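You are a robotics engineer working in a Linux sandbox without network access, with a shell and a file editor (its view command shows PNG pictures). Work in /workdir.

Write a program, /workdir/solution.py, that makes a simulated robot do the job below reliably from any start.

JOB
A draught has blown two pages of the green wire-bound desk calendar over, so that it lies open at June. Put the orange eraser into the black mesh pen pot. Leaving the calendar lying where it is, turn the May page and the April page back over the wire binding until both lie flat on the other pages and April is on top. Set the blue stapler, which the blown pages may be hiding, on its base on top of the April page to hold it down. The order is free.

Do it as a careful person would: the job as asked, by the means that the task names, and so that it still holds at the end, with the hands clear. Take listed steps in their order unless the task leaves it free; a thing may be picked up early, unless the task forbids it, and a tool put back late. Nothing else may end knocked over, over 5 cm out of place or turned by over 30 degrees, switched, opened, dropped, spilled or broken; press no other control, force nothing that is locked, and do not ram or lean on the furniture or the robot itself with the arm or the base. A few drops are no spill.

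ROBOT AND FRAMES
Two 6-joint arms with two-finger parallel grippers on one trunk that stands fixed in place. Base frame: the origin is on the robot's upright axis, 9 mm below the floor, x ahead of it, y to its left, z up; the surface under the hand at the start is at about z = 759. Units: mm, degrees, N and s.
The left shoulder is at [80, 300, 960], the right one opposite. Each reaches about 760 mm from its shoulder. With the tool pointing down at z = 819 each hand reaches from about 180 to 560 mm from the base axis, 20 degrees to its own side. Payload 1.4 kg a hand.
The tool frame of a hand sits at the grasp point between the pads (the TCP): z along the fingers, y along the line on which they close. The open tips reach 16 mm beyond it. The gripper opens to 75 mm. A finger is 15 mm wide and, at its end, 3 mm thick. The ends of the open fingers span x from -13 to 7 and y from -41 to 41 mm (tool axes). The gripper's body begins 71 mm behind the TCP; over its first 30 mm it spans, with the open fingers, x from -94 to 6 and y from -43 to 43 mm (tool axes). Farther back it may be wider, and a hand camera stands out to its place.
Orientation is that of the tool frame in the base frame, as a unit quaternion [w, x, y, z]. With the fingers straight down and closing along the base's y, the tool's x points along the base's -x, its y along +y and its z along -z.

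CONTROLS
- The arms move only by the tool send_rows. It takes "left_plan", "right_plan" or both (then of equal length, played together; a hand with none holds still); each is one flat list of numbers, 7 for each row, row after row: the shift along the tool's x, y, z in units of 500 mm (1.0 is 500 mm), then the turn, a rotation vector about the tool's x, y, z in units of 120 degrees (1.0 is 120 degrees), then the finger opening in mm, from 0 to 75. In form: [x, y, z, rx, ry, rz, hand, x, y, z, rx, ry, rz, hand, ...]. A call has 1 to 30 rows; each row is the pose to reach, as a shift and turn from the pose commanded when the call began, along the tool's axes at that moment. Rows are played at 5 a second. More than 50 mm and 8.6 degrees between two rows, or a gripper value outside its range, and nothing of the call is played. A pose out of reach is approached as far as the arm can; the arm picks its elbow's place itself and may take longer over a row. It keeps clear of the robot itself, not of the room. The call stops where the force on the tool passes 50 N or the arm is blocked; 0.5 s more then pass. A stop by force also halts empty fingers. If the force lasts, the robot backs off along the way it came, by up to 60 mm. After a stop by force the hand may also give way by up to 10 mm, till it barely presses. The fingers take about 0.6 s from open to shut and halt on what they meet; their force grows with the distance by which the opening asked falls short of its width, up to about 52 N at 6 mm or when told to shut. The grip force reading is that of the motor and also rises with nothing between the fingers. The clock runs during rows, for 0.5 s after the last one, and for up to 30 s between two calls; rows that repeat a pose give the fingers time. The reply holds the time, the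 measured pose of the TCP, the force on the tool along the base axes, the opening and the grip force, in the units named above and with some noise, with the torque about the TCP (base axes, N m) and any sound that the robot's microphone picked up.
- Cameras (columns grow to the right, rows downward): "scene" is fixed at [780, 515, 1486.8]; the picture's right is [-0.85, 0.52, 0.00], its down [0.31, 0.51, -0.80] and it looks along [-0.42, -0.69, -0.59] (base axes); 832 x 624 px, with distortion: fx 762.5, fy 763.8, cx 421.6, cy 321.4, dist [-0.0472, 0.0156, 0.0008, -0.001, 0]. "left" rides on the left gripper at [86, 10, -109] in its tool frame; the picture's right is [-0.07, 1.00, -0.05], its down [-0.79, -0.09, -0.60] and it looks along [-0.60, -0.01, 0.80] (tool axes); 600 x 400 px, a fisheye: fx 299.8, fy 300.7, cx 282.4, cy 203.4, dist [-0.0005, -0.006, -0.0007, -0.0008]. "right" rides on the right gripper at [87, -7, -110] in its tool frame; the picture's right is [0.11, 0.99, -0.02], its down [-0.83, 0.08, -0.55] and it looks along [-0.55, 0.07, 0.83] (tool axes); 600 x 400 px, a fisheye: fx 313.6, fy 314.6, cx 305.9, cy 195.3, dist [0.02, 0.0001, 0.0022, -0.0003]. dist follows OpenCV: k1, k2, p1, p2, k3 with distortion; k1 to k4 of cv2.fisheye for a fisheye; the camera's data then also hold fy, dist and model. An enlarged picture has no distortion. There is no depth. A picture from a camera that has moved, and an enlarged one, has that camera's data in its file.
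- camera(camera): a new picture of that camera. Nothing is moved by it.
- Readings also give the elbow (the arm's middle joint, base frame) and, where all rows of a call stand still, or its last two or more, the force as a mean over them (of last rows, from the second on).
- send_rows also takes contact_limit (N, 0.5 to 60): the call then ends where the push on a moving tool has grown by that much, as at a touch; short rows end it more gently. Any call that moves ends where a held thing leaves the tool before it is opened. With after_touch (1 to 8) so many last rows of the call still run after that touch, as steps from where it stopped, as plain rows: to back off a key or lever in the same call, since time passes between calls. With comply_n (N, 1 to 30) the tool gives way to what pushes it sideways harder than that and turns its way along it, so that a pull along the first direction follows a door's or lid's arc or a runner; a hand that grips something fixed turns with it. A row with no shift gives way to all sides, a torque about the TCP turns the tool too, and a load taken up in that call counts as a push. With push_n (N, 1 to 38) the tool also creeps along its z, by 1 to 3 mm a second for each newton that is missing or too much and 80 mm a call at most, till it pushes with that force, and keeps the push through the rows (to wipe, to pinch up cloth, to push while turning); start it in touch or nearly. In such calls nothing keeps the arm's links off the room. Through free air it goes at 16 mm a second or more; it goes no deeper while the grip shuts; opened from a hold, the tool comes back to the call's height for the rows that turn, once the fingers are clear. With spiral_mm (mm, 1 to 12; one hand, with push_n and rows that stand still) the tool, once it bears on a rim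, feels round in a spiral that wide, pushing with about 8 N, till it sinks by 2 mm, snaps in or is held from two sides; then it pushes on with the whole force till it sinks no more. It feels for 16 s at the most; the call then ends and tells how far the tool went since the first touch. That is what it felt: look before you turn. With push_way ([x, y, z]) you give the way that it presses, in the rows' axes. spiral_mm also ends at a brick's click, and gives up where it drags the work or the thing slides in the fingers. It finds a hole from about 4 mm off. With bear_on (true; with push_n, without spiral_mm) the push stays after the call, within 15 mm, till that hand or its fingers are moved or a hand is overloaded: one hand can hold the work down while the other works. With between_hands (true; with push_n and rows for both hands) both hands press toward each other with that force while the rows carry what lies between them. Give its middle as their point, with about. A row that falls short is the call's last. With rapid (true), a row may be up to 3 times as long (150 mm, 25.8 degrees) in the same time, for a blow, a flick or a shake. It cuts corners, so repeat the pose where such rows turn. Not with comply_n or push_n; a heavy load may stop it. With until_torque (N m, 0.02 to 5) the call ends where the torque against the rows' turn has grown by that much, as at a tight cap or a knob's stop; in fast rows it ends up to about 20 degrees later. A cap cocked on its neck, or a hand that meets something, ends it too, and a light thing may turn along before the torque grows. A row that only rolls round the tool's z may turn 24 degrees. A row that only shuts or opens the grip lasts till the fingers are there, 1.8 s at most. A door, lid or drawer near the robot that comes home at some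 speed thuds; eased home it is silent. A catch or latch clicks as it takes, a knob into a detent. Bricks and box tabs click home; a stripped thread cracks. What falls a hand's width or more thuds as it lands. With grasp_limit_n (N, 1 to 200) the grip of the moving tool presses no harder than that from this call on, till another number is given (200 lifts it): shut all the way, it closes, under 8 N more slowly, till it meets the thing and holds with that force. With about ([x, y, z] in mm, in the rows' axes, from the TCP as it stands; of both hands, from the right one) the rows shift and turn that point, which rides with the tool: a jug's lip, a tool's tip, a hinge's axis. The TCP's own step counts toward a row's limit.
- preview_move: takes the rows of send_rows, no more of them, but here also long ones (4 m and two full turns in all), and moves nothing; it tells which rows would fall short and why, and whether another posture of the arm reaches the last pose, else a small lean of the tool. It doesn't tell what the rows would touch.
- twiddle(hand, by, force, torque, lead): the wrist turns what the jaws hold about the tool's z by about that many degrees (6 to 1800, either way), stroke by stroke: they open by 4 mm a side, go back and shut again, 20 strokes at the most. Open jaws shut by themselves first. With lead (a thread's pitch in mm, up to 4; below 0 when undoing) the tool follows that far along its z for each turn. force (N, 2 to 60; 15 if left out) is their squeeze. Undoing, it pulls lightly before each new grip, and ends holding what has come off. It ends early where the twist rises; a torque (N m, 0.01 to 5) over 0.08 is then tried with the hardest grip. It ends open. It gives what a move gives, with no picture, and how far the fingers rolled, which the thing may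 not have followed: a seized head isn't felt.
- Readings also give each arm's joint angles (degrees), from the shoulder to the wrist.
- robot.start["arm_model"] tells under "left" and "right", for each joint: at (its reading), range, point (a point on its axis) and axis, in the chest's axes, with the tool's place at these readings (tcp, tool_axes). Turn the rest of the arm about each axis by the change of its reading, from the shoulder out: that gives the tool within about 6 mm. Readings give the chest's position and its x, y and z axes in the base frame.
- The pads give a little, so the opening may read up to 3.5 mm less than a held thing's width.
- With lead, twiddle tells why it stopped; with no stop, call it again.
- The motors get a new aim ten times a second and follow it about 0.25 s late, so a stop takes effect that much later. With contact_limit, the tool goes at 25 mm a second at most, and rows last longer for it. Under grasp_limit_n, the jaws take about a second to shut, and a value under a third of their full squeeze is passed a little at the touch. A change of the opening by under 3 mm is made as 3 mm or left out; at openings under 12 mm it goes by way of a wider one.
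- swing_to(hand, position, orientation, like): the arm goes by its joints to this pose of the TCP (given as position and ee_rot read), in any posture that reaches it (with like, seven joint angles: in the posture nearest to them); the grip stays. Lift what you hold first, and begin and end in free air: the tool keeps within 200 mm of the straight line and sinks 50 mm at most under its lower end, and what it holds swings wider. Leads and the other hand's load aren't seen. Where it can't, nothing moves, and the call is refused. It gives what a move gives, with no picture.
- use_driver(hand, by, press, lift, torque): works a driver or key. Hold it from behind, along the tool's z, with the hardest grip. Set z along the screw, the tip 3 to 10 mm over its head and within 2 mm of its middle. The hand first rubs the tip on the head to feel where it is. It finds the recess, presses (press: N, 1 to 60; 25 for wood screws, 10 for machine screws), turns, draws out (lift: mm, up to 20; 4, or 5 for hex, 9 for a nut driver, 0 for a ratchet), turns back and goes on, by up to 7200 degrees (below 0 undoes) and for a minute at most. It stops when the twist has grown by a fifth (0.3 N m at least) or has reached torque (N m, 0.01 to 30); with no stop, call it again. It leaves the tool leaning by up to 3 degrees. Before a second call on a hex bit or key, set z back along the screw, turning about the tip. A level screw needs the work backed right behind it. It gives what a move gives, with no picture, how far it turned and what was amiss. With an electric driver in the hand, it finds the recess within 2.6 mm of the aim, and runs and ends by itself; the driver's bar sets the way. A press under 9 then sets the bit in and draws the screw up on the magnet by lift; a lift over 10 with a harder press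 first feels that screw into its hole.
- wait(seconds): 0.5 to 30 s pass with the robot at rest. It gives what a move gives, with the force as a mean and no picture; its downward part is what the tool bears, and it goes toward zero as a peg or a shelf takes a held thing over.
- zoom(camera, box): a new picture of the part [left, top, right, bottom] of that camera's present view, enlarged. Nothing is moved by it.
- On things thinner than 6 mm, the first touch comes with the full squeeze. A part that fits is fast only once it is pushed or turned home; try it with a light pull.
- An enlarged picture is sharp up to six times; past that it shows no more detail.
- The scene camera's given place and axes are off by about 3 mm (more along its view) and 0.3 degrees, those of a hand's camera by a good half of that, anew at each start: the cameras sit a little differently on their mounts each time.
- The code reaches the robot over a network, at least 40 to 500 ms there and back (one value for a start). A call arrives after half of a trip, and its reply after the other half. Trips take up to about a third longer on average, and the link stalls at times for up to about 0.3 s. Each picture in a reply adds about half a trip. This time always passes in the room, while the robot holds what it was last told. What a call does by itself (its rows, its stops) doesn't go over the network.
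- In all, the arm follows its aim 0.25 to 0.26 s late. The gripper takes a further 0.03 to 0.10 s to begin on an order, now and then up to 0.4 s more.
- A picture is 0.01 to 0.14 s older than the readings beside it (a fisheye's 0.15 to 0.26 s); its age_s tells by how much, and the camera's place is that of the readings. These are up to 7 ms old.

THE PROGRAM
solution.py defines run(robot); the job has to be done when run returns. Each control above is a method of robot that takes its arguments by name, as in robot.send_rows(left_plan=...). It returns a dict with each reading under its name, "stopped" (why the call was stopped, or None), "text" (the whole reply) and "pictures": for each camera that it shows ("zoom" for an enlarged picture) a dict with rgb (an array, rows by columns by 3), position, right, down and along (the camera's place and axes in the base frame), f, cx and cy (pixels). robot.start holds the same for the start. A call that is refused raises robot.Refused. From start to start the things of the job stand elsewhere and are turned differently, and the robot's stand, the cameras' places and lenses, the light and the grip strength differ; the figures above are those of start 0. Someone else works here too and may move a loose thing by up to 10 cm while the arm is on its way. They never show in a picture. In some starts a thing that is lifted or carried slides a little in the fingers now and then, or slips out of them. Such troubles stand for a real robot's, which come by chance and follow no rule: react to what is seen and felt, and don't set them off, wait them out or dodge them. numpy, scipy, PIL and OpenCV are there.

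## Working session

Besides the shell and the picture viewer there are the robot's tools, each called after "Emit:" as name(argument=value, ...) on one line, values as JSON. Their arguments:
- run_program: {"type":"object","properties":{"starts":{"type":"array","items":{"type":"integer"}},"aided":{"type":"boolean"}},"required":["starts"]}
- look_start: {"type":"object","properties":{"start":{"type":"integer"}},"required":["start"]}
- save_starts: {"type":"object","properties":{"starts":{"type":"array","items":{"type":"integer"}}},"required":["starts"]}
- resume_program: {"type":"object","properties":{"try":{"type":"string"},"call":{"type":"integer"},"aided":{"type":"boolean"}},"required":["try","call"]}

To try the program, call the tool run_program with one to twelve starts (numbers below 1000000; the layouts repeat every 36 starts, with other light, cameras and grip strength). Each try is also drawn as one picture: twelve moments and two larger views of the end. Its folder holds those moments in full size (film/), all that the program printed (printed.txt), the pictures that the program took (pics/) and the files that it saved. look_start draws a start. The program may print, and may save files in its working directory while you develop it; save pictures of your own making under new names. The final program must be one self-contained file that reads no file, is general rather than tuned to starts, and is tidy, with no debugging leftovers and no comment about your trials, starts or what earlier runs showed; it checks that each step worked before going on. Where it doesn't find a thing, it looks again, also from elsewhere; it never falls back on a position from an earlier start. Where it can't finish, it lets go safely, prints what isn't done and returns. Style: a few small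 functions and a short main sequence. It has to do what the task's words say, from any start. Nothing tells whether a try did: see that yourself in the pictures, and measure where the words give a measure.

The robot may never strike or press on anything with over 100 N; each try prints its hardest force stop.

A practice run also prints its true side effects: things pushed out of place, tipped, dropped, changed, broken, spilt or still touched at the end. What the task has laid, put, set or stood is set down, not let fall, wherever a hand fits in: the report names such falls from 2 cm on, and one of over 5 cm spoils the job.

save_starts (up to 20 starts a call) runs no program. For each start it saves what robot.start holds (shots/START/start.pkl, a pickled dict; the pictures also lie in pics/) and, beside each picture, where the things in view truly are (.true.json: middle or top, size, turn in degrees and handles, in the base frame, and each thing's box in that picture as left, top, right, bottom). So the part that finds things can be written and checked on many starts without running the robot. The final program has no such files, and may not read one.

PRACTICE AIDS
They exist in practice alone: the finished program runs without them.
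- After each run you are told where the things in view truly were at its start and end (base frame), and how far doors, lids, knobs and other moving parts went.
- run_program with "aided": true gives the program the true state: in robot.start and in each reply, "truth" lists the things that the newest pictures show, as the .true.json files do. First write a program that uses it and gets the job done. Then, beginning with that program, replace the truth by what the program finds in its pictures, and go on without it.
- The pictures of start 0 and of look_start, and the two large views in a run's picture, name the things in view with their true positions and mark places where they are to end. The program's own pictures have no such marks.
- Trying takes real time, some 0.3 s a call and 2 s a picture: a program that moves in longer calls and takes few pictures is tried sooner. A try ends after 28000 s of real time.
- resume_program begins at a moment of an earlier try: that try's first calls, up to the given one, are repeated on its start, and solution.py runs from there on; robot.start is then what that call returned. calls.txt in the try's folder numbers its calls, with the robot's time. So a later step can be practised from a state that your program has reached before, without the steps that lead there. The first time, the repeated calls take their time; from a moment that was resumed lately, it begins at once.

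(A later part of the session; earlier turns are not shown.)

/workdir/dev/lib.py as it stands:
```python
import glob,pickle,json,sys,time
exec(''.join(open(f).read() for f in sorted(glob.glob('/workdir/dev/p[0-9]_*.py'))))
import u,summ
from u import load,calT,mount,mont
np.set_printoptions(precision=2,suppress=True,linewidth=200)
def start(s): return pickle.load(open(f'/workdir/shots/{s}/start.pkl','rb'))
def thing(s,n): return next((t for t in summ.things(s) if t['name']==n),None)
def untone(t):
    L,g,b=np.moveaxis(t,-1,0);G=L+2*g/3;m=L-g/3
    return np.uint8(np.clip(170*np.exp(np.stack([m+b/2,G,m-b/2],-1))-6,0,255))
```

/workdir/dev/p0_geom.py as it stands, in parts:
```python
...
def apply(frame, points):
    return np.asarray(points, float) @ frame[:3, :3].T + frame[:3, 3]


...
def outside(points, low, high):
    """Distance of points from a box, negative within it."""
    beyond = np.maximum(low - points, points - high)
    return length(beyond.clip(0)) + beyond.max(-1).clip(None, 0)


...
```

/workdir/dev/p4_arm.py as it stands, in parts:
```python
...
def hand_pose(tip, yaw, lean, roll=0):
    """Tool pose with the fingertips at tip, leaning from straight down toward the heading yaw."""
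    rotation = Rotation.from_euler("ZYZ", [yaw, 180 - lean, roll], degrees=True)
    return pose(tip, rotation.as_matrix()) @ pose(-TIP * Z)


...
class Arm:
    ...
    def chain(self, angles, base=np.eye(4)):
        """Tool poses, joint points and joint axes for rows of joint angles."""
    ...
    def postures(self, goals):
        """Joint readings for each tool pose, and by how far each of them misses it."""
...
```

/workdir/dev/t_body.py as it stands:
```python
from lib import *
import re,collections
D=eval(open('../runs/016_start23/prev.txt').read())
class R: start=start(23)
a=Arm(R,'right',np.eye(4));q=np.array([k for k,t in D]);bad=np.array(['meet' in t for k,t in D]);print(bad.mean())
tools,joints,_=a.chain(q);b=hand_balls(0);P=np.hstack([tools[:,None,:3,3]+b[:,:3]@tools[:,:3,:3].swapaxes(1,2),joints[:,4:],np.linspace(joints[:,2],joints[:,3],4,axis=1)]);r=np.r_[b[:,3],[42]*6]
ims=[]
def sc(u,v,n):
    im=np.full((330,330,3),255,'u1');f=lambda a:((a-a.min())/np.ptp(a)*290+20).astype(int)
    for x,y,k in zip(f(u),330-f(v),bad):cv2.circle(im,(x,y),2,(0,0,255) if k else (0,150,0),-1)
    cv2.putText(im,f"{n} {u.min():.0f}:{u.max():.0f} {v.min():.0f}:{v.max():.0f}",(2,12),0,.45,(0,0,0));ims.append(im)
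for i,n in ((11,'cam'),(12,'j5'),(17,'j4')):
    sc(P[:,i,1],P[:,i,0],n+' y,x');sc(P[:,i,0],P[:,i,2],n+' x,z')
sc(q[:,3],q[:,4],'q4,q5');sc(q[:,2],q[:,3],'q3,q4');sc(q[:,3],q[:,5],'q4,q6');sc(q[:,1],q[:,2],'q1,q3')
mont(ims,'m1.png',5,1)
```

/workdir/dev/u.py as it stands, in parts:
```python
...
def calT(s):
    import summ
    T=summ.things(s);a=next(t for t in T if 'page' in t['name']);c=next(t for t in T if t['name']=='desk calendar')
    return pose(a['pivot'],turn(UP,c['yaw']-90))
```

View /workdir/dev/m1.png

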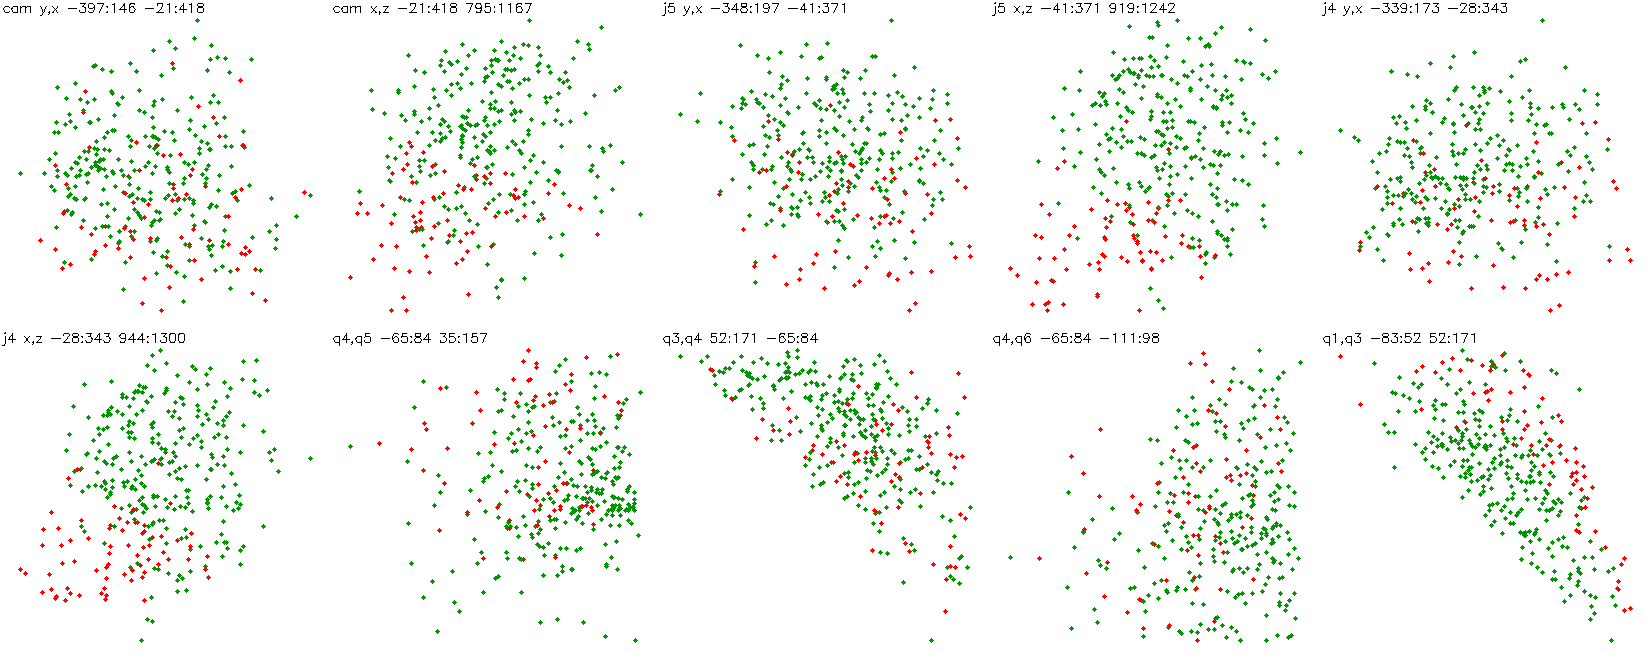

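```bash
cd /workdir/dev; sed -i '/^ims=/,$d' t_body.py; cat >> t_body.py <<'E'
from scipy.optimize import differential_evolution
P=np.hstack([P,(tools[:,:3,3]+tools[:,:3,2]*16)[:,None]]);r=np.r_[r,3]
left=bad.copy()
def dist(x): return outside(P,[-300,-x[1],0],[x[0],x[1],x[2]])-r
for it in range(3):
    def c(x):
        h=1/(1+np.exp(dist(x).min(1).clip(-99,99)/2));return -h[left].sum()+1.5*h[~bad].sum()
    x=differential_evolution(c,[(-50,300),(0,500),(700,1300)],seed=1,maxiter=40).x;h=dist(x).min(1)<0
    print(x,(h&left).sum(),(h&~bad).sum(),collections.Counter(dist(x).argmin(1)[h&left].tolist()));left&=~h
np.set_printoptions(precision=0)
for i in np.where(left)[0]:print(q[i],P[i,-1],P[i,11],P[i,12],re.findall(r'by ([\d.]+) mm',D[i][1]))
T=calT(15)@hand_pose([-166,-90,116],30,58,-65);k=a.postures(T)[0];print(k,apply(T,[[0,0,16],[93,0,-118]]),a.chain(k)[1])
E
export OMP_NUM_THREADS=1 OPENBLAS_NUM_THREADS=1; python3 t_body.py; ls ../runs/015_start123/film
```

```text
0.20857142857142857
[173.54 318.23 872.76] 55 10 Counter({0: 13, 18: 12, 11: 11, 1: 7, 3: 4, 2: 4, 4: 3, 5: 1})
[  6.14 407.03 997.79] 6 1 Counter({12: 4, 13: 1, 14: 1})
[269.69  17.35 804.04] 1 0 Counter({18: 1})
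[100. -45. 147.  73. 135.  17.] [ 168. -216.  941.] [  72. -331. 1006.] [  37. -171. 1085.] ['28.0']
[ 91.  49.  64.  75. 132.  11.] [168.  99. 885.] [ 66.  18. 983.] [  50.  197. 1013.] ['7.0']
[ 72.   3. 156. -25. 124. -63.] [284. -43. 865.] [ 233. -178.  941.] [139. -53. 997.] ['4.0']
[ 83.   4. 140.  21. 135. -21.] [229. -79. 865.] [ 143. -184.  955.] [ 95. -15. 999.] ['4.0']
[ 84.  13. 132.  30. 138.  -7.] [222. -74. 857.] [ 120. -165.  946.] [ 91.  12. 982.] ['15.0']
[ 51. -29. 139.  57.  92.  10.] [ 159. -176.  902.] [  68. -257. 1012.] [ 184. -145. 1099.] ['13.0']
[ 86.  27. 121.  56. 154.  26.] [231. -96. 882.] [  88. -153.  934.] [ 83.  26. 937.] ['11.0']
[ 77.   7. 128.  32. 101. -49.] [192. -30. 843.] [ 214. -129.  971.] [ 133.   13. 1026.] ['27.0']
[100. -25. 142.  54. 124.   8.] [ 132. -136.  912.] [  64. -257.  998.] [  26.  -97. 1077.] ['19.0']
[ 74.  -8. 139.  46. 124.  20.] [ 196. -153.  871.] [  73. -213.  959.] [ 129.  -58. 1034.] ['5.0']
[  35.  -13.  155.   32.   84. -111.] [ 237. -202.  804.] [ 311. -274.  930.] [ 229. -182.  991.] ['8.0']
[[ 83.  -2. 153. -17. 129. -34.]] [[ 233.  -18.  876.]
 [ 168. -163.  914.]] [[[  60. -300.  919.]
  [  63. -280.  960.]
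  [  61. -290. 1224.]
  [  83. -120. 1039.]
  [  94.  -39. 1017.]
  [ 115.  -49.  970.]]]
00_0s.png
01_18s.png
02_27s.png
03_34s.png
04_47s.png
05_59s.png
06_77s.png
07_94s.png
08_111s.png
09_129s.png
10_146s.png
11_158s.png
```

View /workdir/runs/015_start123/film.png

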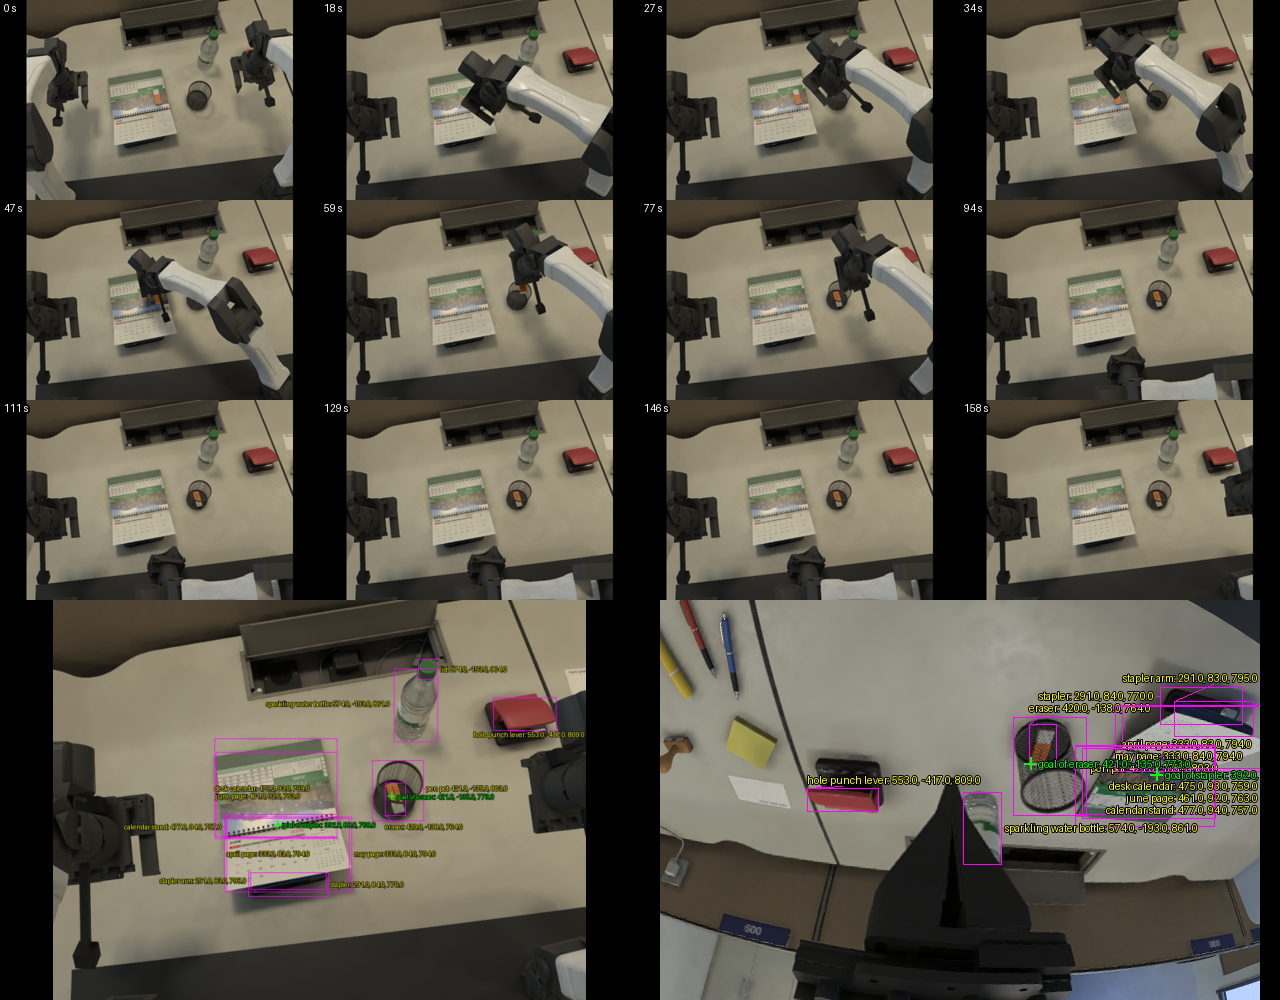

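```bash
cd /workdir/dev; cat build.sh; cat p0_geom.py p1_view.py p2_calendar.py p3_things.py
```

```text
cd /workdir/dev; cat p[0-9]_*.py > ../solution.py; [ "$1" = final ] || cat tail.py >> ../solution.py; python3 -c "import ast;ast.parse(open('/workdir/solution.py').read())"; wc -l ../solution.py
"""Tidy the desk: eraser into the pen pot, calendar back to April, stapler on top.

Lengths are in mm, angles in degrees, poses are 4x4 matrices in the calendar's frame.
That frame sits in the middle of the wire binding: x runs across the lying pages,
y along the binding, z up. Cameras and arms learn where they stand in it by looking
at the calendar.
"""
from collections import namedtuple
from contextlib import suppress
from itertools import product

import cv2
import numpy as np
from numpy.linalg import inv
from scipy.optimize import least_squares, minimize
from scipy.spatial.transform import Rotation

X, Y, Z = np.eye(3)

HALF_WIDTH, PAGE_LENGTH, STAND_LENGTH = 108.7, 139, 170.5
DESK, PAGE_TOP, BINDING_TOP = -6, 3.5, 7


class Stuck(Exception):
    """A step cannot be carried on."""


# ---------------------------------------------------------------- geometry

def turn(vector):
    return Rotation.from_rotvec(vector, degrees=True).as_matrix()


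def pose(position=(0, 0, 0), rotation=np.eye(3)):
    result = np.zeros(rotation.shape[:-2] + (4, 4))
    result[..., :3, :3], result[..., :3, 3], result[..., 3, 3] = rotation, position, 1
    return result


def apply(frame, points):
    return np.asarray(points, float) @ frame[:3, :3].T + frame[:3, 3]


def within(frame, points):
    return (np.asarray(points, float) - frame[:3, 3]) @ frame[:3, :3]


def shifted(frame, shift):
    return pose(shift) @ frame


def gap(start, end):
    """Shift and rotation vector that lead from start to end."""
    rotation = Rotation.from_matrix(end[..., :3, :3] @ inv(start[..., :3, :3]))
    return end[..., :3, 3] - start[..., :3, 3], rotation.as_rotvec(degrees=True)


def heading(vector):
    return np.degrees(np.arctan2(vector[1], vector[0]))


def length(vectors):
    return np.linalg.norm(vectors, axis=-1)


def grid(xs, ys, z):
    return np.stack(np.broadcast_arrays(*np.meshgrid(xs, ys, indexing="ij"), z), -1).astype(float)


def box(xs, ys, zs):
    return np.array(list(product(xs, ys, zs)), float)


def outside(points, low, high):
    """Distance of points from a box, negative within it."""
    beyond = np.maximum(low - points, points - high)
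    return length(beyond.clip(0)) + beyond.max(-1).clip(None, 0)


def page_frame(angle):
    return pose(rotation=turn(-angle * Y))


def floor_under(point):
    return PAGE_TOP if -7 < point[0] < STAND_LENGTH and abs(point[1]) < HALF_WIDTH else DESK


# ---------------------------------------------------------------- pictures

class View:
    """A picture, its camera's pose, and its tones against the bare desk."""

    def __init__(self, picture, correction):
        axes = np.array([picture[name] for name in ("right", "down", "along")]).T
        self.place = correction @ pose(picture["position"], Rotation.from_matrix(axes).as_matrix())
        self.focal = np.array([picture["f"], picture.get("fy", picture["f"])])
        self.middle = np.array([picture["cx"], picture["cy"]])
        self.lens = np.array(picture.get("dist", np.zeros(5)), float)
        self.fisheye = picture.get("model") == "fisheye"
        rgb = cv2.GaussianBlur(np.float32(picture["rgb"]), (0, 0), 0.7)
        self.clear = np.float32(rgb.max(2) > 3)
        self.log_rgb = np.log(rgb + 6)
        self.balance(self.desk_colour())

    def desk_colour(self):
        points = grid(range(-200, 320, 10), range(-450, 400, 10), DESK)
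        colours = self.sample(self.log_rgb, points)[self.sees(points)]
        colours = colours if len(colours) > 50 else self.log_rgb.reshape(-1, 3)
        light = colours.mean(1)
        return np.median(colours[light > np.percentile(light, 80) - 0.35], 0)

    def balance(self, desk):
        """Tones are logarithms of lightness, greenness and blueness; the desk's are zero."""
        red, green, blue = np.moveaxis(self.log_rgb - desk, 2, 0)
        self.tones = np.dstack([(red + green + blue) / 3, green - (red + blue) / 2, blue - red])
        self.colours = np.exp([red, green, blue])

    def pixels(self, points):
        local = within(self.place, points)
        flat = local[..., :2] / np.maximum(local[..., 2:], 1e-3)
        radius = np.maximum(length(flat)[..., None], 1e-9)
        if self.fisheye:
            angle = np.arctan(radius)
            flat = flat * angle / radius * np.polyval([*self.lens[::-1], 1], angle ** 2)
        else:
            square = np.minimum(radius, 1.5) ** 2
            flat = flat * (1 + self.lens[0] * square + self.lens[1] * square ** 2)
        return np.clip(flat * self.focal + self.middle, -9999, 9999)

    def point_at(self, pixel, height):
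        flat = (pixel - self.middle) / self.focal
        if self.fisheye:
            flat = flat * np.tan(length(flat)) / max(length(flat), 1e-9)
        ray = self.place[:3, :3] @ [*flat, 1]
        return self.place[:3, 3] + ray * (height - self.place[2, 3]) / min(ray[2], -1e-3)

    def sample(self, image, points):
        pixels = np.float32(self.pixels(points))
        values = cv2.remap(image, pixels.reshape(-1, *pixels.shape[-2:]), None,
                           cv2.INTER_LINEAR, borderMode=cv2.BORDER_CONSTANT)
        return values.reshape(pixels.shape[:-1] + image.shape[2:])

    def sees(self, points):
        return self.sample(self.clear, points) > 0.99

    def beside(self, points, tangents, distance):
        """Points that appear this far to one side of a curve."""
        across = np.cross(tangents, points - self.place[:3, 3])
        return points + distance * across / length(across)[..., None]

    def outline(self, points):
        return cv2.convexHull(np.float32(self.pixels(points)))

    def hide(self, points):
        cv2.fillConvexPoly(self.clear, np.int32(self.outline(points)), 0)


# ---------------------------------------------------------------- finding the calendar

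# The print of a month: bands of one tone each, from an upper edge to the foot of the page.
# An edge gives x at evenly spaced places across the page.
PRINTS = {
    "June": [((0.15, -0.05, 0.25), [-1, -1]),
             ((-0.4, -0.08, 0.25), [17, 19, 19, 16, 26, 21, 29, 32]),
             ((-0.35, 0, -0.12), [30, 40, 46, 39, 45, 44, 50, 60]),
             ((-0.5, 0.35, 0.2), [64, 66, 68, 64, 64])],
    "April": [((0.2, -0.07, 0.18), [-1, -1]),
              ((-0.5, 0.1, -0.2), [41, 43, 45, 44, 40, 28, 18, 9]),
              ((-0.65, 0.1, -0.05), [68, 68])],
}


def drawn_calendar(month, points):
    """Tones of the calendar, open at this month, at points of its own frame."""
    x, y = points[..., 0], points[..., 1]
    tones = np.zeros(points.shape, np.float32)
    for tone, edge in PRINTS[month]:
        tones[x > np.interp(y, np.linspace(-HALF_WIDTH, HALF_WIDTH, len(edge)), edge)] = tone
    tones[(x > 101) | (x > 86.5) & ((y > 0) | (y < -101))] = 0.15, 0, 0.03
    tones[x > 128] = -0.1, 0.07, 0.05
    tones[x > PAGE_LENGTH] = -0.55, 0.12, 0.07
    tones[(x < 7) & (abs(y) < 102) & (abs(y % 9.43 - 4.7) < 2)] = -0.8, 0, 0
    tones[(x < -1) | (x > STAND_LENGTH) | (abs(y) > HALF_WIDTH)] = 0
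    return tones


def blurred(image, width):
    return cv2.GaussianBlur(image, (0, 0), width).reshape(image.shape)


def pattern(tones, weight, width):
    """Detail of about this width, freed from shading, glare and local contrast."""
    def mean(image, span):
        return blurred(image * weight, span) / (blurred(weight, span) + 1e-3)

    detail = mean(tones, width) - mean(tones, 4 * width)
    power = mean((detail ** 2).sum(2, keepdims=True), 5 * width)
    return weight * detail / np.sqrt(power + 0.03 ** 2)


def likeness(first, second):
    return float((first * second).sum() / np.sqrt((first ** 2).sum() * (second ** 2).sum() + 1e-9))


def spot_calendar(view, month):
    """The most likely pose of the calendar anywhere on the desk, to within a centimetre."""
    points = grid(range(-2, 190, 4), range(-124, 125, 4), PAGE_TOP)
    model = pattern(drawn_calendar(month, points), np.ones_like(points[..., :1], np.float32), 1.5)
    desk = grid(range(-320, 400, 4), range(-420, 420, 4), PAGE_TOP)
    found = []
    for yaw in range(-40, 41, 4):
        frame = pose(rotation=turn(yaw * Z))
        world = apply(frame, desk)
        seen = pattern(view.sample(view.tones, world), np.float32(view.sees(world))[..., None], 1.5)
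        _, score, _, (column, row) = cv2.minMaxLoc(cv2.matchTemplate(seen, model, cv2.TM_CCORR))
        found.append((score, frame @ pose(desk[row, column] - points[0, 0])))
    return max(found, key=lambda entry: entry[0])[1]


def fit_calendar(view, month, guess, freedoms):
    """Refine a pose of the calendar in its plane (3) or in space (6), and rate the fit from 0 to 1."""
    xs = np.arange(1, 183, 1.5)
    heights = np.interp(xs, [0, PAGE_LENGTH, PAGE_LENGTH + 8], [PAGE_TOP + 1, PAGE_TOP - 1, 0])
    points = grid(xs, np.arange(-120, 121, 1.5), heights[:, None])
    drawn = np.mean([drawn_calendar(month, points + step)
                     for step in box([-0.5, 0, 0.5], [-0.5, 0, 0.5], [0])], 0)

    def varied(change):
        x, y, yaw, z, roll, pitch = np.pad(change, (0, 6 - freedoms))
        return guess @ pose([85 + x, y, z], turn([roll, pitch, yaw])) @ pose(-85 * X)

    def misfit(change):
        tones = view.sample(view.tones, apply(varied(change), points))
        return (pattern(tones, weight, width) - model)[::stride, ::stride].ravel()

    def slopes(change):
        base = misfit(change)
        return np.transpose([(misfit(change + step) - base) / 0.2 for step in 0.2 * np.eye(len(change))])

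    for width, stride in ((4, 3), (2, 2), (1, 1)):
        weight = np.float32(view.sees(apply(guess, points)))[..., None]
        model = pattern(drawn, weight, width)
        fit = least_squares(misfit, np.zeros(freedoms), slopes, loss="soft_l1",
                            f_scale=0.4, x_scale=3, ftol=1e-3, max_nfev=15)
        guess = varied(fit.x)
    return guess, likeness(fit.fun + model.ravel(), model.ravel()) * min(1, weight.mean() / 0.5)


def find_calendar(view, month):
    """The calendar's pose in a hand's view, tried from where it is expected and from where it is spotted."""
    return max((fit_calendar(view, month, guess, 6) for guess in (np.eye(4), spot_calendar(view, month))),
               key=lambda fit: fit[1])


def raised_page_angle(views):
    """The angle at which the three free edges of a blown page best meet edges in the pictures."""
    corners = np.array([[25, -1, 0], [PAGE_LENGTH - 1, -1, 0], [PAGE_LENGTH - 1, 1, 0], [25, 1, 0]])
    angles = np.arange(100, 185, 0.25)
    corners = np.array([apply(page_frame(angle), corners * [1, HALF_WIDTH, 1]) for angle in angles])
    points = np.linspace(corners[:, :-1], corners[:, 1:], 60, axis=2)
    tangents = np.diff(corners, axis=1)[:, :, None]
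    scores = np.zeros(len(angles))
    for view in views:
        sides = [view.beside(points, tangents, distance) for distance in (-2.5, 2.5)]
        steps = view.sample(view.tones, sides[0]) - view.sample(view.tones, sides[1])
        steps = np.tanh(steps / 0.15) * (view.sees(sides[0]) & view.sees(sides[1]))[..., None]
        scores += length(steps.reshape(len(angles), 9, 20, 3).mean(2)).mean(1)
    return angles[blurred(scores, 2).argmax()]


# ---------------------------------------------------------------- finding the loose things

# A thing's frame stands on the middle of its footprint, x along its length.
Thing = namedtuple("Thing", "frame size score")
Shape = namedtuple("Shape", "size coloured")  # the whole size, and the corners of the coloured part

POT_SIZE = np.array([81, 81, 99])
ERASER_SHAPES = [Shape((62, 22, 12), box([-29.5, 7.5], [-11, 11], [0, 12])),
                 Shape((62, 12, 22), box([-29.5, 7.5], [-6, 6], [0, 22]))]
STAPLER_SHAPE = Shape((150, 38, 56), np.vstack([
    box([-69], [-14, 14], [25, 36]), box([-58], [-17.5, 17.5], [24, 38]), box([-50], [-10, 10], [45]),
    box([20], [-9, 9], [55.5]), box([52], [-17, 17], [39, 50]), box([68], [-10, 10], [42, 53])]))


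def pot_scores(view, places):
    """How well pots at these (x, y, scale) show a thin dark rim above a dark foot."""
    angles = np.linspace(0, 2 * np.pi, 40, endpoint=False)
    ring = np.c_[np.cos(angles), np.sin(angles), 0 * angles]
    feet = (places * [1, 1, 0] + DESK * Z)[:, None]
    scales = places[:, 2, None, None]
    light = np.where(view.clear > 0, view.tones[..., 0], np.float32(np.nan))
    rim = feet + scales * (ring * (POT_SIZE[0] / 2 - 1) + (POT_SIZE[2] - 2.5) * Z)
    flanks = [view.sample(light, view.beside(rim, np.cross(Z, ring), d)) for d in (-5, 5)]
    ridge = np.minimum(*flanks) - view.sample(light, rim)
    far_side = np.sum((feet - view.place[:3, 3]) * ring, -1, keepdims=True) > -POT_SIZE[0] / 2
    inner, outer = [view.sample(light, feet + ring * (scales * POT_SIZE[0] / 2 + d) + 8 * far_side * Z)
                    for d in (-4, 4)]
    return (2 * np.tanh(np.nan_to_num(ridge) / 0.4).clip(0).mean(1)
            + np.tanh(np.nan_to_num(outer - inner) / 0.5).clip(0).mean(1)) / 3


def find_pot(view):
    def best(places):
        scores = pot_scores(view, places)
        return places[scores.argmax()], scores.max()

    feet = grid(range(-200, 250, 3), range(-400, 400, 3), DESK)
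    feet = feet[view.sees(feet) & (view.sample(view.tones, feet)[..., 0] < -0.3)][:30000]
    if not len(feet):
        return None
    place, score = max((best(feet * [1, 1, 0] + scale * Z) for scale in (0.92, 0.96, 1, 1.04, 1.08)),
                       key=lambda entry: entry[1])
    for step in (1, 0.5):
        span = np.arange(-4, 5) * step
        place, score = best(place + box(span, span, span / 100))
    return Thing(pose([*place[:2], DESK]), POT_SIZE * place[2], score) if score > 0.35 else None


def orange(view):
    red, green, blue = view.colours
    return (red - blue > 0.3 * np.maximum(red, 0.9)) & (abs((red - green) / (red - blue + 1e-6) - 0.62) < 0.22)


def deep_blue(view, depth):
    return (view.tones[..., 2] > depth) & (view.colours[2] - view.colours[0] > 0.08)


def blobs(view, mask):
    """Convex outlines of the compact patches of a mask."""
    mask = cv2.morphologyEx(np.uint8(mask * view.clear), cv2.MORPH_CLOSE, np.ones((3, 3)))
    mask = cv2.morphologyEx(mask, cv2.MORPH_OPEN, np.ones((3, 3)))
    contours = cv2.findContours(mask, cv2.RETR_EXTERNAL, cv2.CHAIN_APPROX_SIMPLE)[0]
    rim = np.float32([[0.5, 0], [0, 0.5], [-0.5, 0], [0, -0.5]])
    return [cv2.convexHull((np.float32(contour) + rim).reshape(-1, 2)) for contour in contours
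            if cv2.contourArea(contour) > max(40, 0.7 * cv2.contourArea(cv2.convexHull(contour)))]


def coverage(outline, pixels):
    """How far each pixel lies inside a convex outline, as a share from 0 to 1."""
    corners = outline[:, 0]
    normals = (np.roll(corners, -1, 0) - corners)[:, ::-1] * [-1, 1]
    normals /= length(normals)[:, None] + 1e-9
    return np.clip((pixels @ normals.T - (normals * corners).sum(1)).min(1) / 2 + 0.5, 0, 1)


def coloured_outline(view, frame, corners):
    """Outline of a coloured part; a sleeve is open at its ends, so its far lower edge is left out."""
    eye = within(frame, view.place[:3, 3])
    return view.outline(apply(frame, corners[(corners[:, 2] > 0) | (eye[1] / corners[:, 1] > 1)]))


def fit_shape(view, blob, shape):
    """Lay a shape on the desk so that its coloured part covers a blob; None if the sizes disagree."""
    moments = cv2.moments(blob)
    centre = np.array([moments["m10"], moments["m01"]]) / moments["m00"]
    middle = (shape.coloured.min(0) + shape.coloured.max(0)) / 2
    spot = view.point_at(centre, floor_under(view.point_at(centre, middle[2])) + middle[2])

    def frame(x, y, yaw):
        return pose(spot + [x, y, -middle[2]], turn(yaw * Z)) @ pose(-middle * [1, 1, 0])

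    def outline(place):
        return coloured_outline(view, frame(*place[:3]), shape.coloured * (1 + place[3] / 100))

    def mismatch(place):
        drawn = coverage(outline(place), pixels)
        return abs(drawn - seen).sum() / np.maximum(drawn, seen).sum() + (place[3] / 50) ** 2

    if length(spot) > 360 or not 0.3 < moments["m00"] / (cv2.contourArea(outline((0, 0, 45, 0))) + 1) < 2.5:
        return None
    span = np.linspace(-0.9, 0.9, 60) * np.ptp(blob, axis=0).max()
    pixels = np.float32(grid(span, span, 0) @ turn(25 * Z))[..., :2] + np.float32(centre)
    pixels = pixels[cv2.remap(view.clear, pixels, None, cv2.INTER_NEAREST) > 0]
    seen = coverage(blob, pixels)
    first = min(([0, 0, yaw, 0] for yaw in range(0, 360, 15)), key=mismatch)
    fits = [minimize(mismatch, start, method="Nelder-Mead",
                     options={"initial_simplex": start + 5 * np.eye(5, 4), "xatol": 0.2, "fatol": 0.002})
            for start in (first, np.add(first, [0, 0, 180, 0]))]
    fit = min(fits, key=lambda entry: entry.fun)
    return Thing(frame(*fit.x[:3]), np.multiply(shape.size, 1 + fit.x[3] / 100), 1 - fit.fun)


def best_fit(view, masks, shapes):
    fits = [fit_shape(view, blob, shape) for mask in masks for blob in blobs(view, mask) for shape in shapes]
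    return max((fit for fit in fits if fit and fit.score > 0.7), key=lambda fit: fit.score, default=None)


def find_eraser(view):
    """The eraser, with x toward its bare white end."""
    def tint(frame):
        return length(view.sample(view.tones, apply(frame, tip)) - [0.1, 0, 0]).mean()

    eraser = best_fit(view, [orange(view)], ERASER_SHAPES)
    if eraser is None:
        return None
    tip = box(range(11, 27, 2), [-4, 0, 4], [eraser.size[2]])
    return eraser._replace(frame=min(eraser.frame, eraser.frame @ pose(-22 * X, turn(180 * Z)), key=tint))


def find_stapler(view):
    return best_fit(view, [deep_blue(view, depth) for depth in (0.35, 0.45, 0.55, 0.65)], [STAPLER_SHAPE])
```

```bash
cd /workdir/dev; cat p4_arm.py p5_desk.py
```

```text
# ---------------------------------------------------------------- the arms

TIP = 16  # from the tool's centre to the fingertips


def hand_pose(tip, yaw, lean, roll=0):
    """Tool pose with the fingertips at tip, leaning from straight down toward the heading yaw."""
    rotation = Rotation.from_euler("ZYZ", [yaw, 180 - lean, roll], degrees=True)
    return pose(tip, rotation.as_matrix()) @ pose(-TIP * Z)


def hand_balls(opening):
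    """Balls (x, y, z, radius) in the tool frame that fill the fingers, the gripper's body and the camera."""
    half = np.array([[-4, opening / 2 + 4, -5, 8], [-8, opening / 2 + 7, -35, 13],
                     [-38, opening / 2 + 5, -40, 13], [-18, 22, -85, 25], [-70, 22, -85, 25]])
    return np.vstack([half, half * [1, -1, 1, 1], [-44, 0, -120, 42], [93, 0, -118, 20]])


class Arm:
    """An arm's kinematics, corrected by what its camera has seen, and its plain moves."""

    def __init__(self, robot, side, base):
        start, model = robot.start, robot.start["arm_model"][side]
        self.robot, self.side, self.base = robot, side, base
        self.sign = 1 if side == "left" else -1
        self.live = np.ptp(model["range"], axis=1) > 0
        self.rest, self.limits, points, axes = (np.array(model[key])[self.live]
                                                for key in ("at", "range", "point", "axis"))
        self.points, self.axes = points + start["chest position"], axes / length(axes)[:, None]
        rotation = Rotation.from_quat(np.roll(start[side + "_ee_rot"], -1))
        self.rest_tool = pose(start[side + "_position"], rotation.as_matrix())
        self.errors = np.zeros(9)  # of the six joint readings and of the base's place
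        self.sightings = []
        self.read(start)
        self.aim, self.jaws, self.trim = self.angles, self.opening, np.zeros(3)

    def read(self, reply):
        self.angles = np.array(reply[self.side + "_joint angles"])[self.live]
        self.opening = reply[self.side + "_opening"]

    def chain(self, angles, base=np.eye(4)):
        """Tool poses, joint points and joint axes for rows of joint angles."""
        motion, points, axes = base, [], []
        for point, axis, angle in zip(self.points, self.axes, (np.atleast_2d(angles) - self.rest).T):
            rotation = turn(np.outer(angle, axis))
            motion = motion @ pose(point - rotation @ point, rotation)
            points.append(motion[:, :3] @ [*point, 1])
            axes.append(motion[:, :3, :3] @ axis)
        return motion @ self.rest_tool, np.stack(points, 1), np.stack(axes, 1)

    def true_chain(self, angles, errors=None):
        errors = self.errors if errors is None else errors
        return self.chain(angles + errors[:6], shifted(self.base, errors[6:]))

    @property
    def tool(self):
        return self.true_chain(self.angles)[0][0]

    def postures(self, goals):
        """Joint readings for each tool pose, and by how far each of them misses it."""
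        goals = np.reshape(goals, (-1, 4, 4))
        angles = np.tile(self.limits.mean(1), (len(goals), 1))
        for _ in range(25):
            tools, points, axes = self.true_chain(angles)
            shift, rotation = gap(tools, goals)
            miss = np.hstack([shift, 200 * np.radians(rotation)])
            slopes = np.dstack([np.cross(axes, tools[:, None, :3, 3] - points), 200 * axes])
            step = np.linalg.solve(slopes @ slopes.swapaxes(1, 2) + 25 * np.eye(6), slopes @ miss[..., None])
            step = np.degrees(step[..., 0])
            angles = angles + step / np.maximum(1, abs(step).max(1, keepdims=True) / 20)
        return angles, length(miss)

    def learn(self, true_tool):
        """Fit the errors to all sightings of the calendar, trusting those near this posture most."""
        def misfit(errors):
            centres = self.true_chain(angles, errors)[0] @ inv(tools) @ pose(85 * X)
            shift, rotation = gap(pose(85 * X), centres)
            return np.r_[(np.hstack([shift, 2 * rotation]) / doubt).ravel(), errors[:6] / 2.5, errors[6:] / 10]

        self.sightings.append((self.angles, true_tool))
        angles, tools = map(np.array, zip(*self.sightings))
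        doubt = (1 + length(angles - self.angles) / 40 + 0.3 * np.arange(len(tools))[::-1])[:, None]
        self.errors = least_squares(misfit, self.errors, loss="soft_l1", f_scale=2).x

    def view(self):
        """A picture from the hand's camera with the gripper blanked out."""
        self.read(self.robot.wait(seconds=0.5))
        picture = self.robot.camera(camera=self.side)["pictures"][self.side]
        view = View(picture, self.tool @ inv(self.chain(self.angles)[0][0]))
        half = self.opening / 2
        finger = np.vstack([box([-8, 8], [half - 2, half + 5], [TIP + 1]), box([-94, 7], [half, half + 30], [-71])])
        for part in (finger, finger * [1, -1, 1], box([-94, 7], [-45, 0, 45], [-71, -130])):
            view.hide(apply(self.tool, part))
        return view

    def play(self, path, **options):
        for first in range(0, len(path), 25):
            part = path[first:first + 25]
            shift, rotation = gap(np.eye(4), inv(self.chain(self.aim)[0]) @ self.chain(part)[0])
            rows = np.c_[shift / 500, rotation / 120, np.full(len(part), self.jaws)]
            reply = self.robot.send_rows(**{self.side + "_plan": rows.ravel().tolist()}, **options)
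            self.read(reply)
            if reply["stopped"] or "out of reach" in reply["text"]:
                self.aim = self.angles
                raise Stuck(f"the {self.side} arm stopped: {reply['stopped'] or 'out of reach'}")
            self.aim = part[-1]

    def through(self, postures):
        """Rows of joint angles that lead from the present aim through these postures."""
        path = [self.aim]
        for posture in postures:
            shift, rotation = gap(*self.chain([path[-1], posture])[0])
            count = max(length(shift) / 25, length(rotation) / 5, length(posture - path[-1]) / 4.5)
            path += list(np.linspace(path[-1], posture, int(np.ceil(count)) + 1)[1:])
        return path[1:] + path[-1:]

    def line(self, *goals, step=15):
        poses = [self.true_chain(self.aim)[0][0]]
        for goal in goals:
            start = poses[-1]
            shift, rotation = gap(start, shifted(goal, self.trim))
            shares = np.linspace(0, 1, int(max(length(shift), 4 * length(rotation)) / step) + 2)[1:]
            poses += [pose(start[:3, 3] + share * shift, turn(share * rotation) @ start[:3, :3]) for share in shares]
        path, miss = self.postures(poses[1:])
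        if miss.max() > 1:
            raise Stuck(f"the {self.side} arm cannot reach")
        self.play(path.clip(*(self.limits + [1, -1]).T))

    def settle(self, goal, tolerance=2):
        """Trim the aim against sag and friction, but never so far as to push things about."""
        for _ in range(4):
            error = goal[:3, 3] - self.tool[:3, 3]
            if length(error) < tolerance:
                break
            self.trim = (self.trim + 0.8 * error).clip([-12, -12, -9], [12, 12, 20])
            self.line(goal)

    def grip(self, opening, force=200):
        self.jaws = opening
        self.play([self.aim], grasp_limit_n=force)


# ---------------------------------------------------------------- moving and looking about the desk

FINDERS = {"eraser": find_eraser, "pot": find_pot, "stapler": find_stapler}
# Other things may stand anywhere except before the calendar, over it, and high above the desk.
FREE_SPACE = [([-900, -330, -99], [100, 170, 900]), ([-900, -170, -99], [240, 170, 900]),
              ([-900, -900, 220], [900, 900, 900])]
UNFIT = 1000  # the cost of a pose that is out of reach or meets something


def tightness(room, ample):
    return 10 * (1 - room / ample).clip(0) ** 2 + UNFIT * (room < 0)


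def middle_of(thing):
    return apply(thing.frame, thing.size[2] / 2 * Z)


def round_about(spot):
    return [spot + 110 * step for step in (0 * X, -Y, X, -X, Y)]


class Desk:
    """What is known of the desk, and the moves and looks that depend on it."""

    def __init__(self, robot):
        self.robot, self.month, self.page_angle = robot, "June", 135
        self.things, self.last_view = {}, None
        self.load, self.picked_at = np.zeros((0, 3)), None  # corners of the held thing in the tool frame
        self.base = inv(pose([480, 0, 759]))  # straight ahead, until the calendar has been seen
        scene = View(robot.start["pictures"]["scene"], self.base)
        calendar, score = fit_calendar(scene, self.month, spot_calendar(scene, self.month), 3)
        if score > 0.25:
            self.base = inv(calendar) @ self.base
        self.arms = [Arm(robot, side, self.base) for side in ("left", "right")]

    def distances(self, points, target):
        """How far points are from each thing found so far, and from the blown pages with what they hide."""
        result = {name: outside(within(thing.frame, points), -thing.size / 2, thing.size * [0.5, 0.5, 1])
                  for name, thing in self.things.items()}
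        if "pot" in self.things:
            local, size = within(self.things["pot"].frame, points), self.things["pot"].size
            result["pot"] = outside(np.dstack([length(local[..., :2]), local[..., 2]]), -np.inf, size[1:] * [0.5, 1])
        hidden = 90 if self.page_angle > 90 and target != "pages" else 1
        result["pages"] = outside(within(page_frame(self.page_angle), points),
                                  [0, -HALF_WIDTH, -1], [PAGE_LENGTH, HALF_WIDTH, hidden])
        return result

    def strain(self, arm, angles, target=None):
        """Cost of postures for coming near joint limits, the desk, things, or the unexplored surroundings.

        Fingers that are at work on a target may come near it and near the desk.
        """
        tools, joints, _ = arm.true_chain(angles)
        balls = np.vstack([hand_balls(arm.jaws), np.pad(self.load, ((0, 0), (0, 1)))])
        hand = tools[:, None, :3, 3] + balls[:, :3] @ tools[:, :3, :3].swapaxes(1, 2)
        points = np.hstack([hand, joints[:, 4:], np.linspace(joints[:, 2], joints[:, 3], 4, axis=1)])
        radii = np.r_[balls[:, 3], [42] * 6]
        excused = UNFIT * np.r_[balls[:, 2] > -60, [0] * 6] * (target is not None)
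        calendar = outside(points, [0, -HALF_WIDTH, DESK], [STAND_LENGTH, HALF_WIDTH, PAGE_TOP])
        height = np.minimum(points[..., 2] - DESK, calendar) - radii + excused
        room = np.min([distance - radii + excused * (name == target)
                       for name, distance in self.distances(points, target).items()], 0)
        astray = np.min([outside(points, *corners) for corners in FREE_SPACE], 0) + radii
        slack = np.minimum(angles - arm.limits[:, 0], arm.limits[:, 1] - angles) - [4, 4, 22, 4, 4, 4]
        return (tightness(slack.min(1), 20) + tightness(height.min(1) - 2, 15)
                + tightness(room.min(1) - 3, 20) + astray.max(1).clip(0) / 4)

    def rate(self, arm, plans, target=None):
        """The cheapest of plans (cost, poses), each of which begins in free air and then works on the target."""
        costs, poses = map(np.array, zip(*plans))
        for index in range(poses.shape[1]):
            angles, miss = arm.postures(poses[:, index])
            costs = (costs + self.strain(arm, angles, target if index else None)
                     + length(angles - arm.aim) / 200 + UNFIT * (miss > 1))
        return costs.min(), poses[costs.argmin()]

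    def choose(self, plans, target=None):
        cost, poses = self.rate(self.arm, plans, target)
        if cost >= UNFIT:
            raise Stuck(f"the {self.arm.side} arm has no room or no reach")
        return poses

    def swing(self, goal):
        """Go through free air, raising the shoulder on the way as far as things require."""
        def cost(path):
            return self.strain(arm, np.array(path)).sum() + 0.3 * len(path)

        arm = self.arm
        end, up = arm.postures(goal)[0][0], -np.eye(6)[1]
        arm.trim = np.zeros(3)
        arm.play(min((arm.through([arm.aim + first * up, end + last * up, end])
                      for first, last in product((0, 8, 16, 28), repeat=2)), key=cost))

    def park(self):
        self.swing(self.base @ hand_pose([270, 290 * self.arm.sign, 1000], 0, 15))

    def use(self, arm):
        """Change to an arm; if it is new to the work, it takes its bearings from the calendar."""
        if arm is not self.arm:
            self.park()
            self.arm = arm
        for spot in round_about(80 * X):
            if not arm.sightings:
                self.look_at(spot)
        if not arm.sightings:
            raise Stuck("the calendar is not to be seen")

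    def scene(self):
        return View(self.robot.camera(camera="scene")["pictures"]["scene"], self.base)

    def look(self):
        """The hand camera's view; where it shows the calendar well, the arm's errors are fitted anew."""
        arm, view = self.arm, self.arm.view()
        if view.sees(grid(range(0, 171, 10), range(-110, 111, 10), PAGE_TOP)).mean() > 0.7:
            calendar, score = find_calendar(view, self.month)
            if score > 0.5 and length(calendar[:2, 2]) < (0.1 if arm.sightings else 0.2):
                mount = inv(arm.tool) @ view.place
                arm.learn(inv(calendar) @ arm.tool)
                view.place = arm.tool @ mount
        self.last_view = view
        return view

    def look_at(self, spot):
        self.swing(*self.choose((lean / 5 + abs(back - 150) / 10, [hand_pose(spot, yaw, lean) @ pose(-back * Z)])
                                for yaw, lean, back in product(range(-75, 76, 15), range(0, 61, 5), (120, 150, 190))))
        return self.look()

    def spots_for(self, name, spot):
        """Where to look for a thing: where it was last, where the scene camera sees it, and all around."""
        if self.things.pop(name, None):
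            yield spot
        glimpse = FINDERS[name](self.scene())
        if glimpse:
            yield middle_of(glimpse)
        yield from round_about(spot)

    def seek(self, name, spot):
        for place in self.spots_for(name, spot):
            found = FINDERS[name](self.look_at(place))
            if found and length((middle_of(found) - place)[:2]) > 60:
                found = FINDERS[name](self.look_at(middle_of(found)))
            if found:
                self.things[name] = found
                return found
        raise Stuck(f"the {name} is not to be seen")

    def approach(self, name, plans_for):
        """Hover before a thing, following it if it has been moved, and return the plan that fits it."""
        for _ in range(4):
            thing = self.things[name]
            self.swing(self.choose(plans_for(thing), name)[0])
            view = self.look()
            seen = FINDERS[name](view)
            shift = seen and seen.frame[:3, 3] - thing.frame[:3, 3]
            if seen and length(shift) < 25:
                sight = middle_of(seen) - view.place[:3, 3]
                level = sight * [1, 1, 0] / length(sight)  # a low view judges distance poorly
                self.things[name] = seen._replace(frame=shifted(seen.frame, -level * (level @ shift)))
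                plan = self.choose(plans_for(self.things[name]), name)
                self.swing(plan[0])
                return plan
            self.seek(name, middle_of(seen or thing))
        raise Stuck(f"the {name} is not where it was seen")
```

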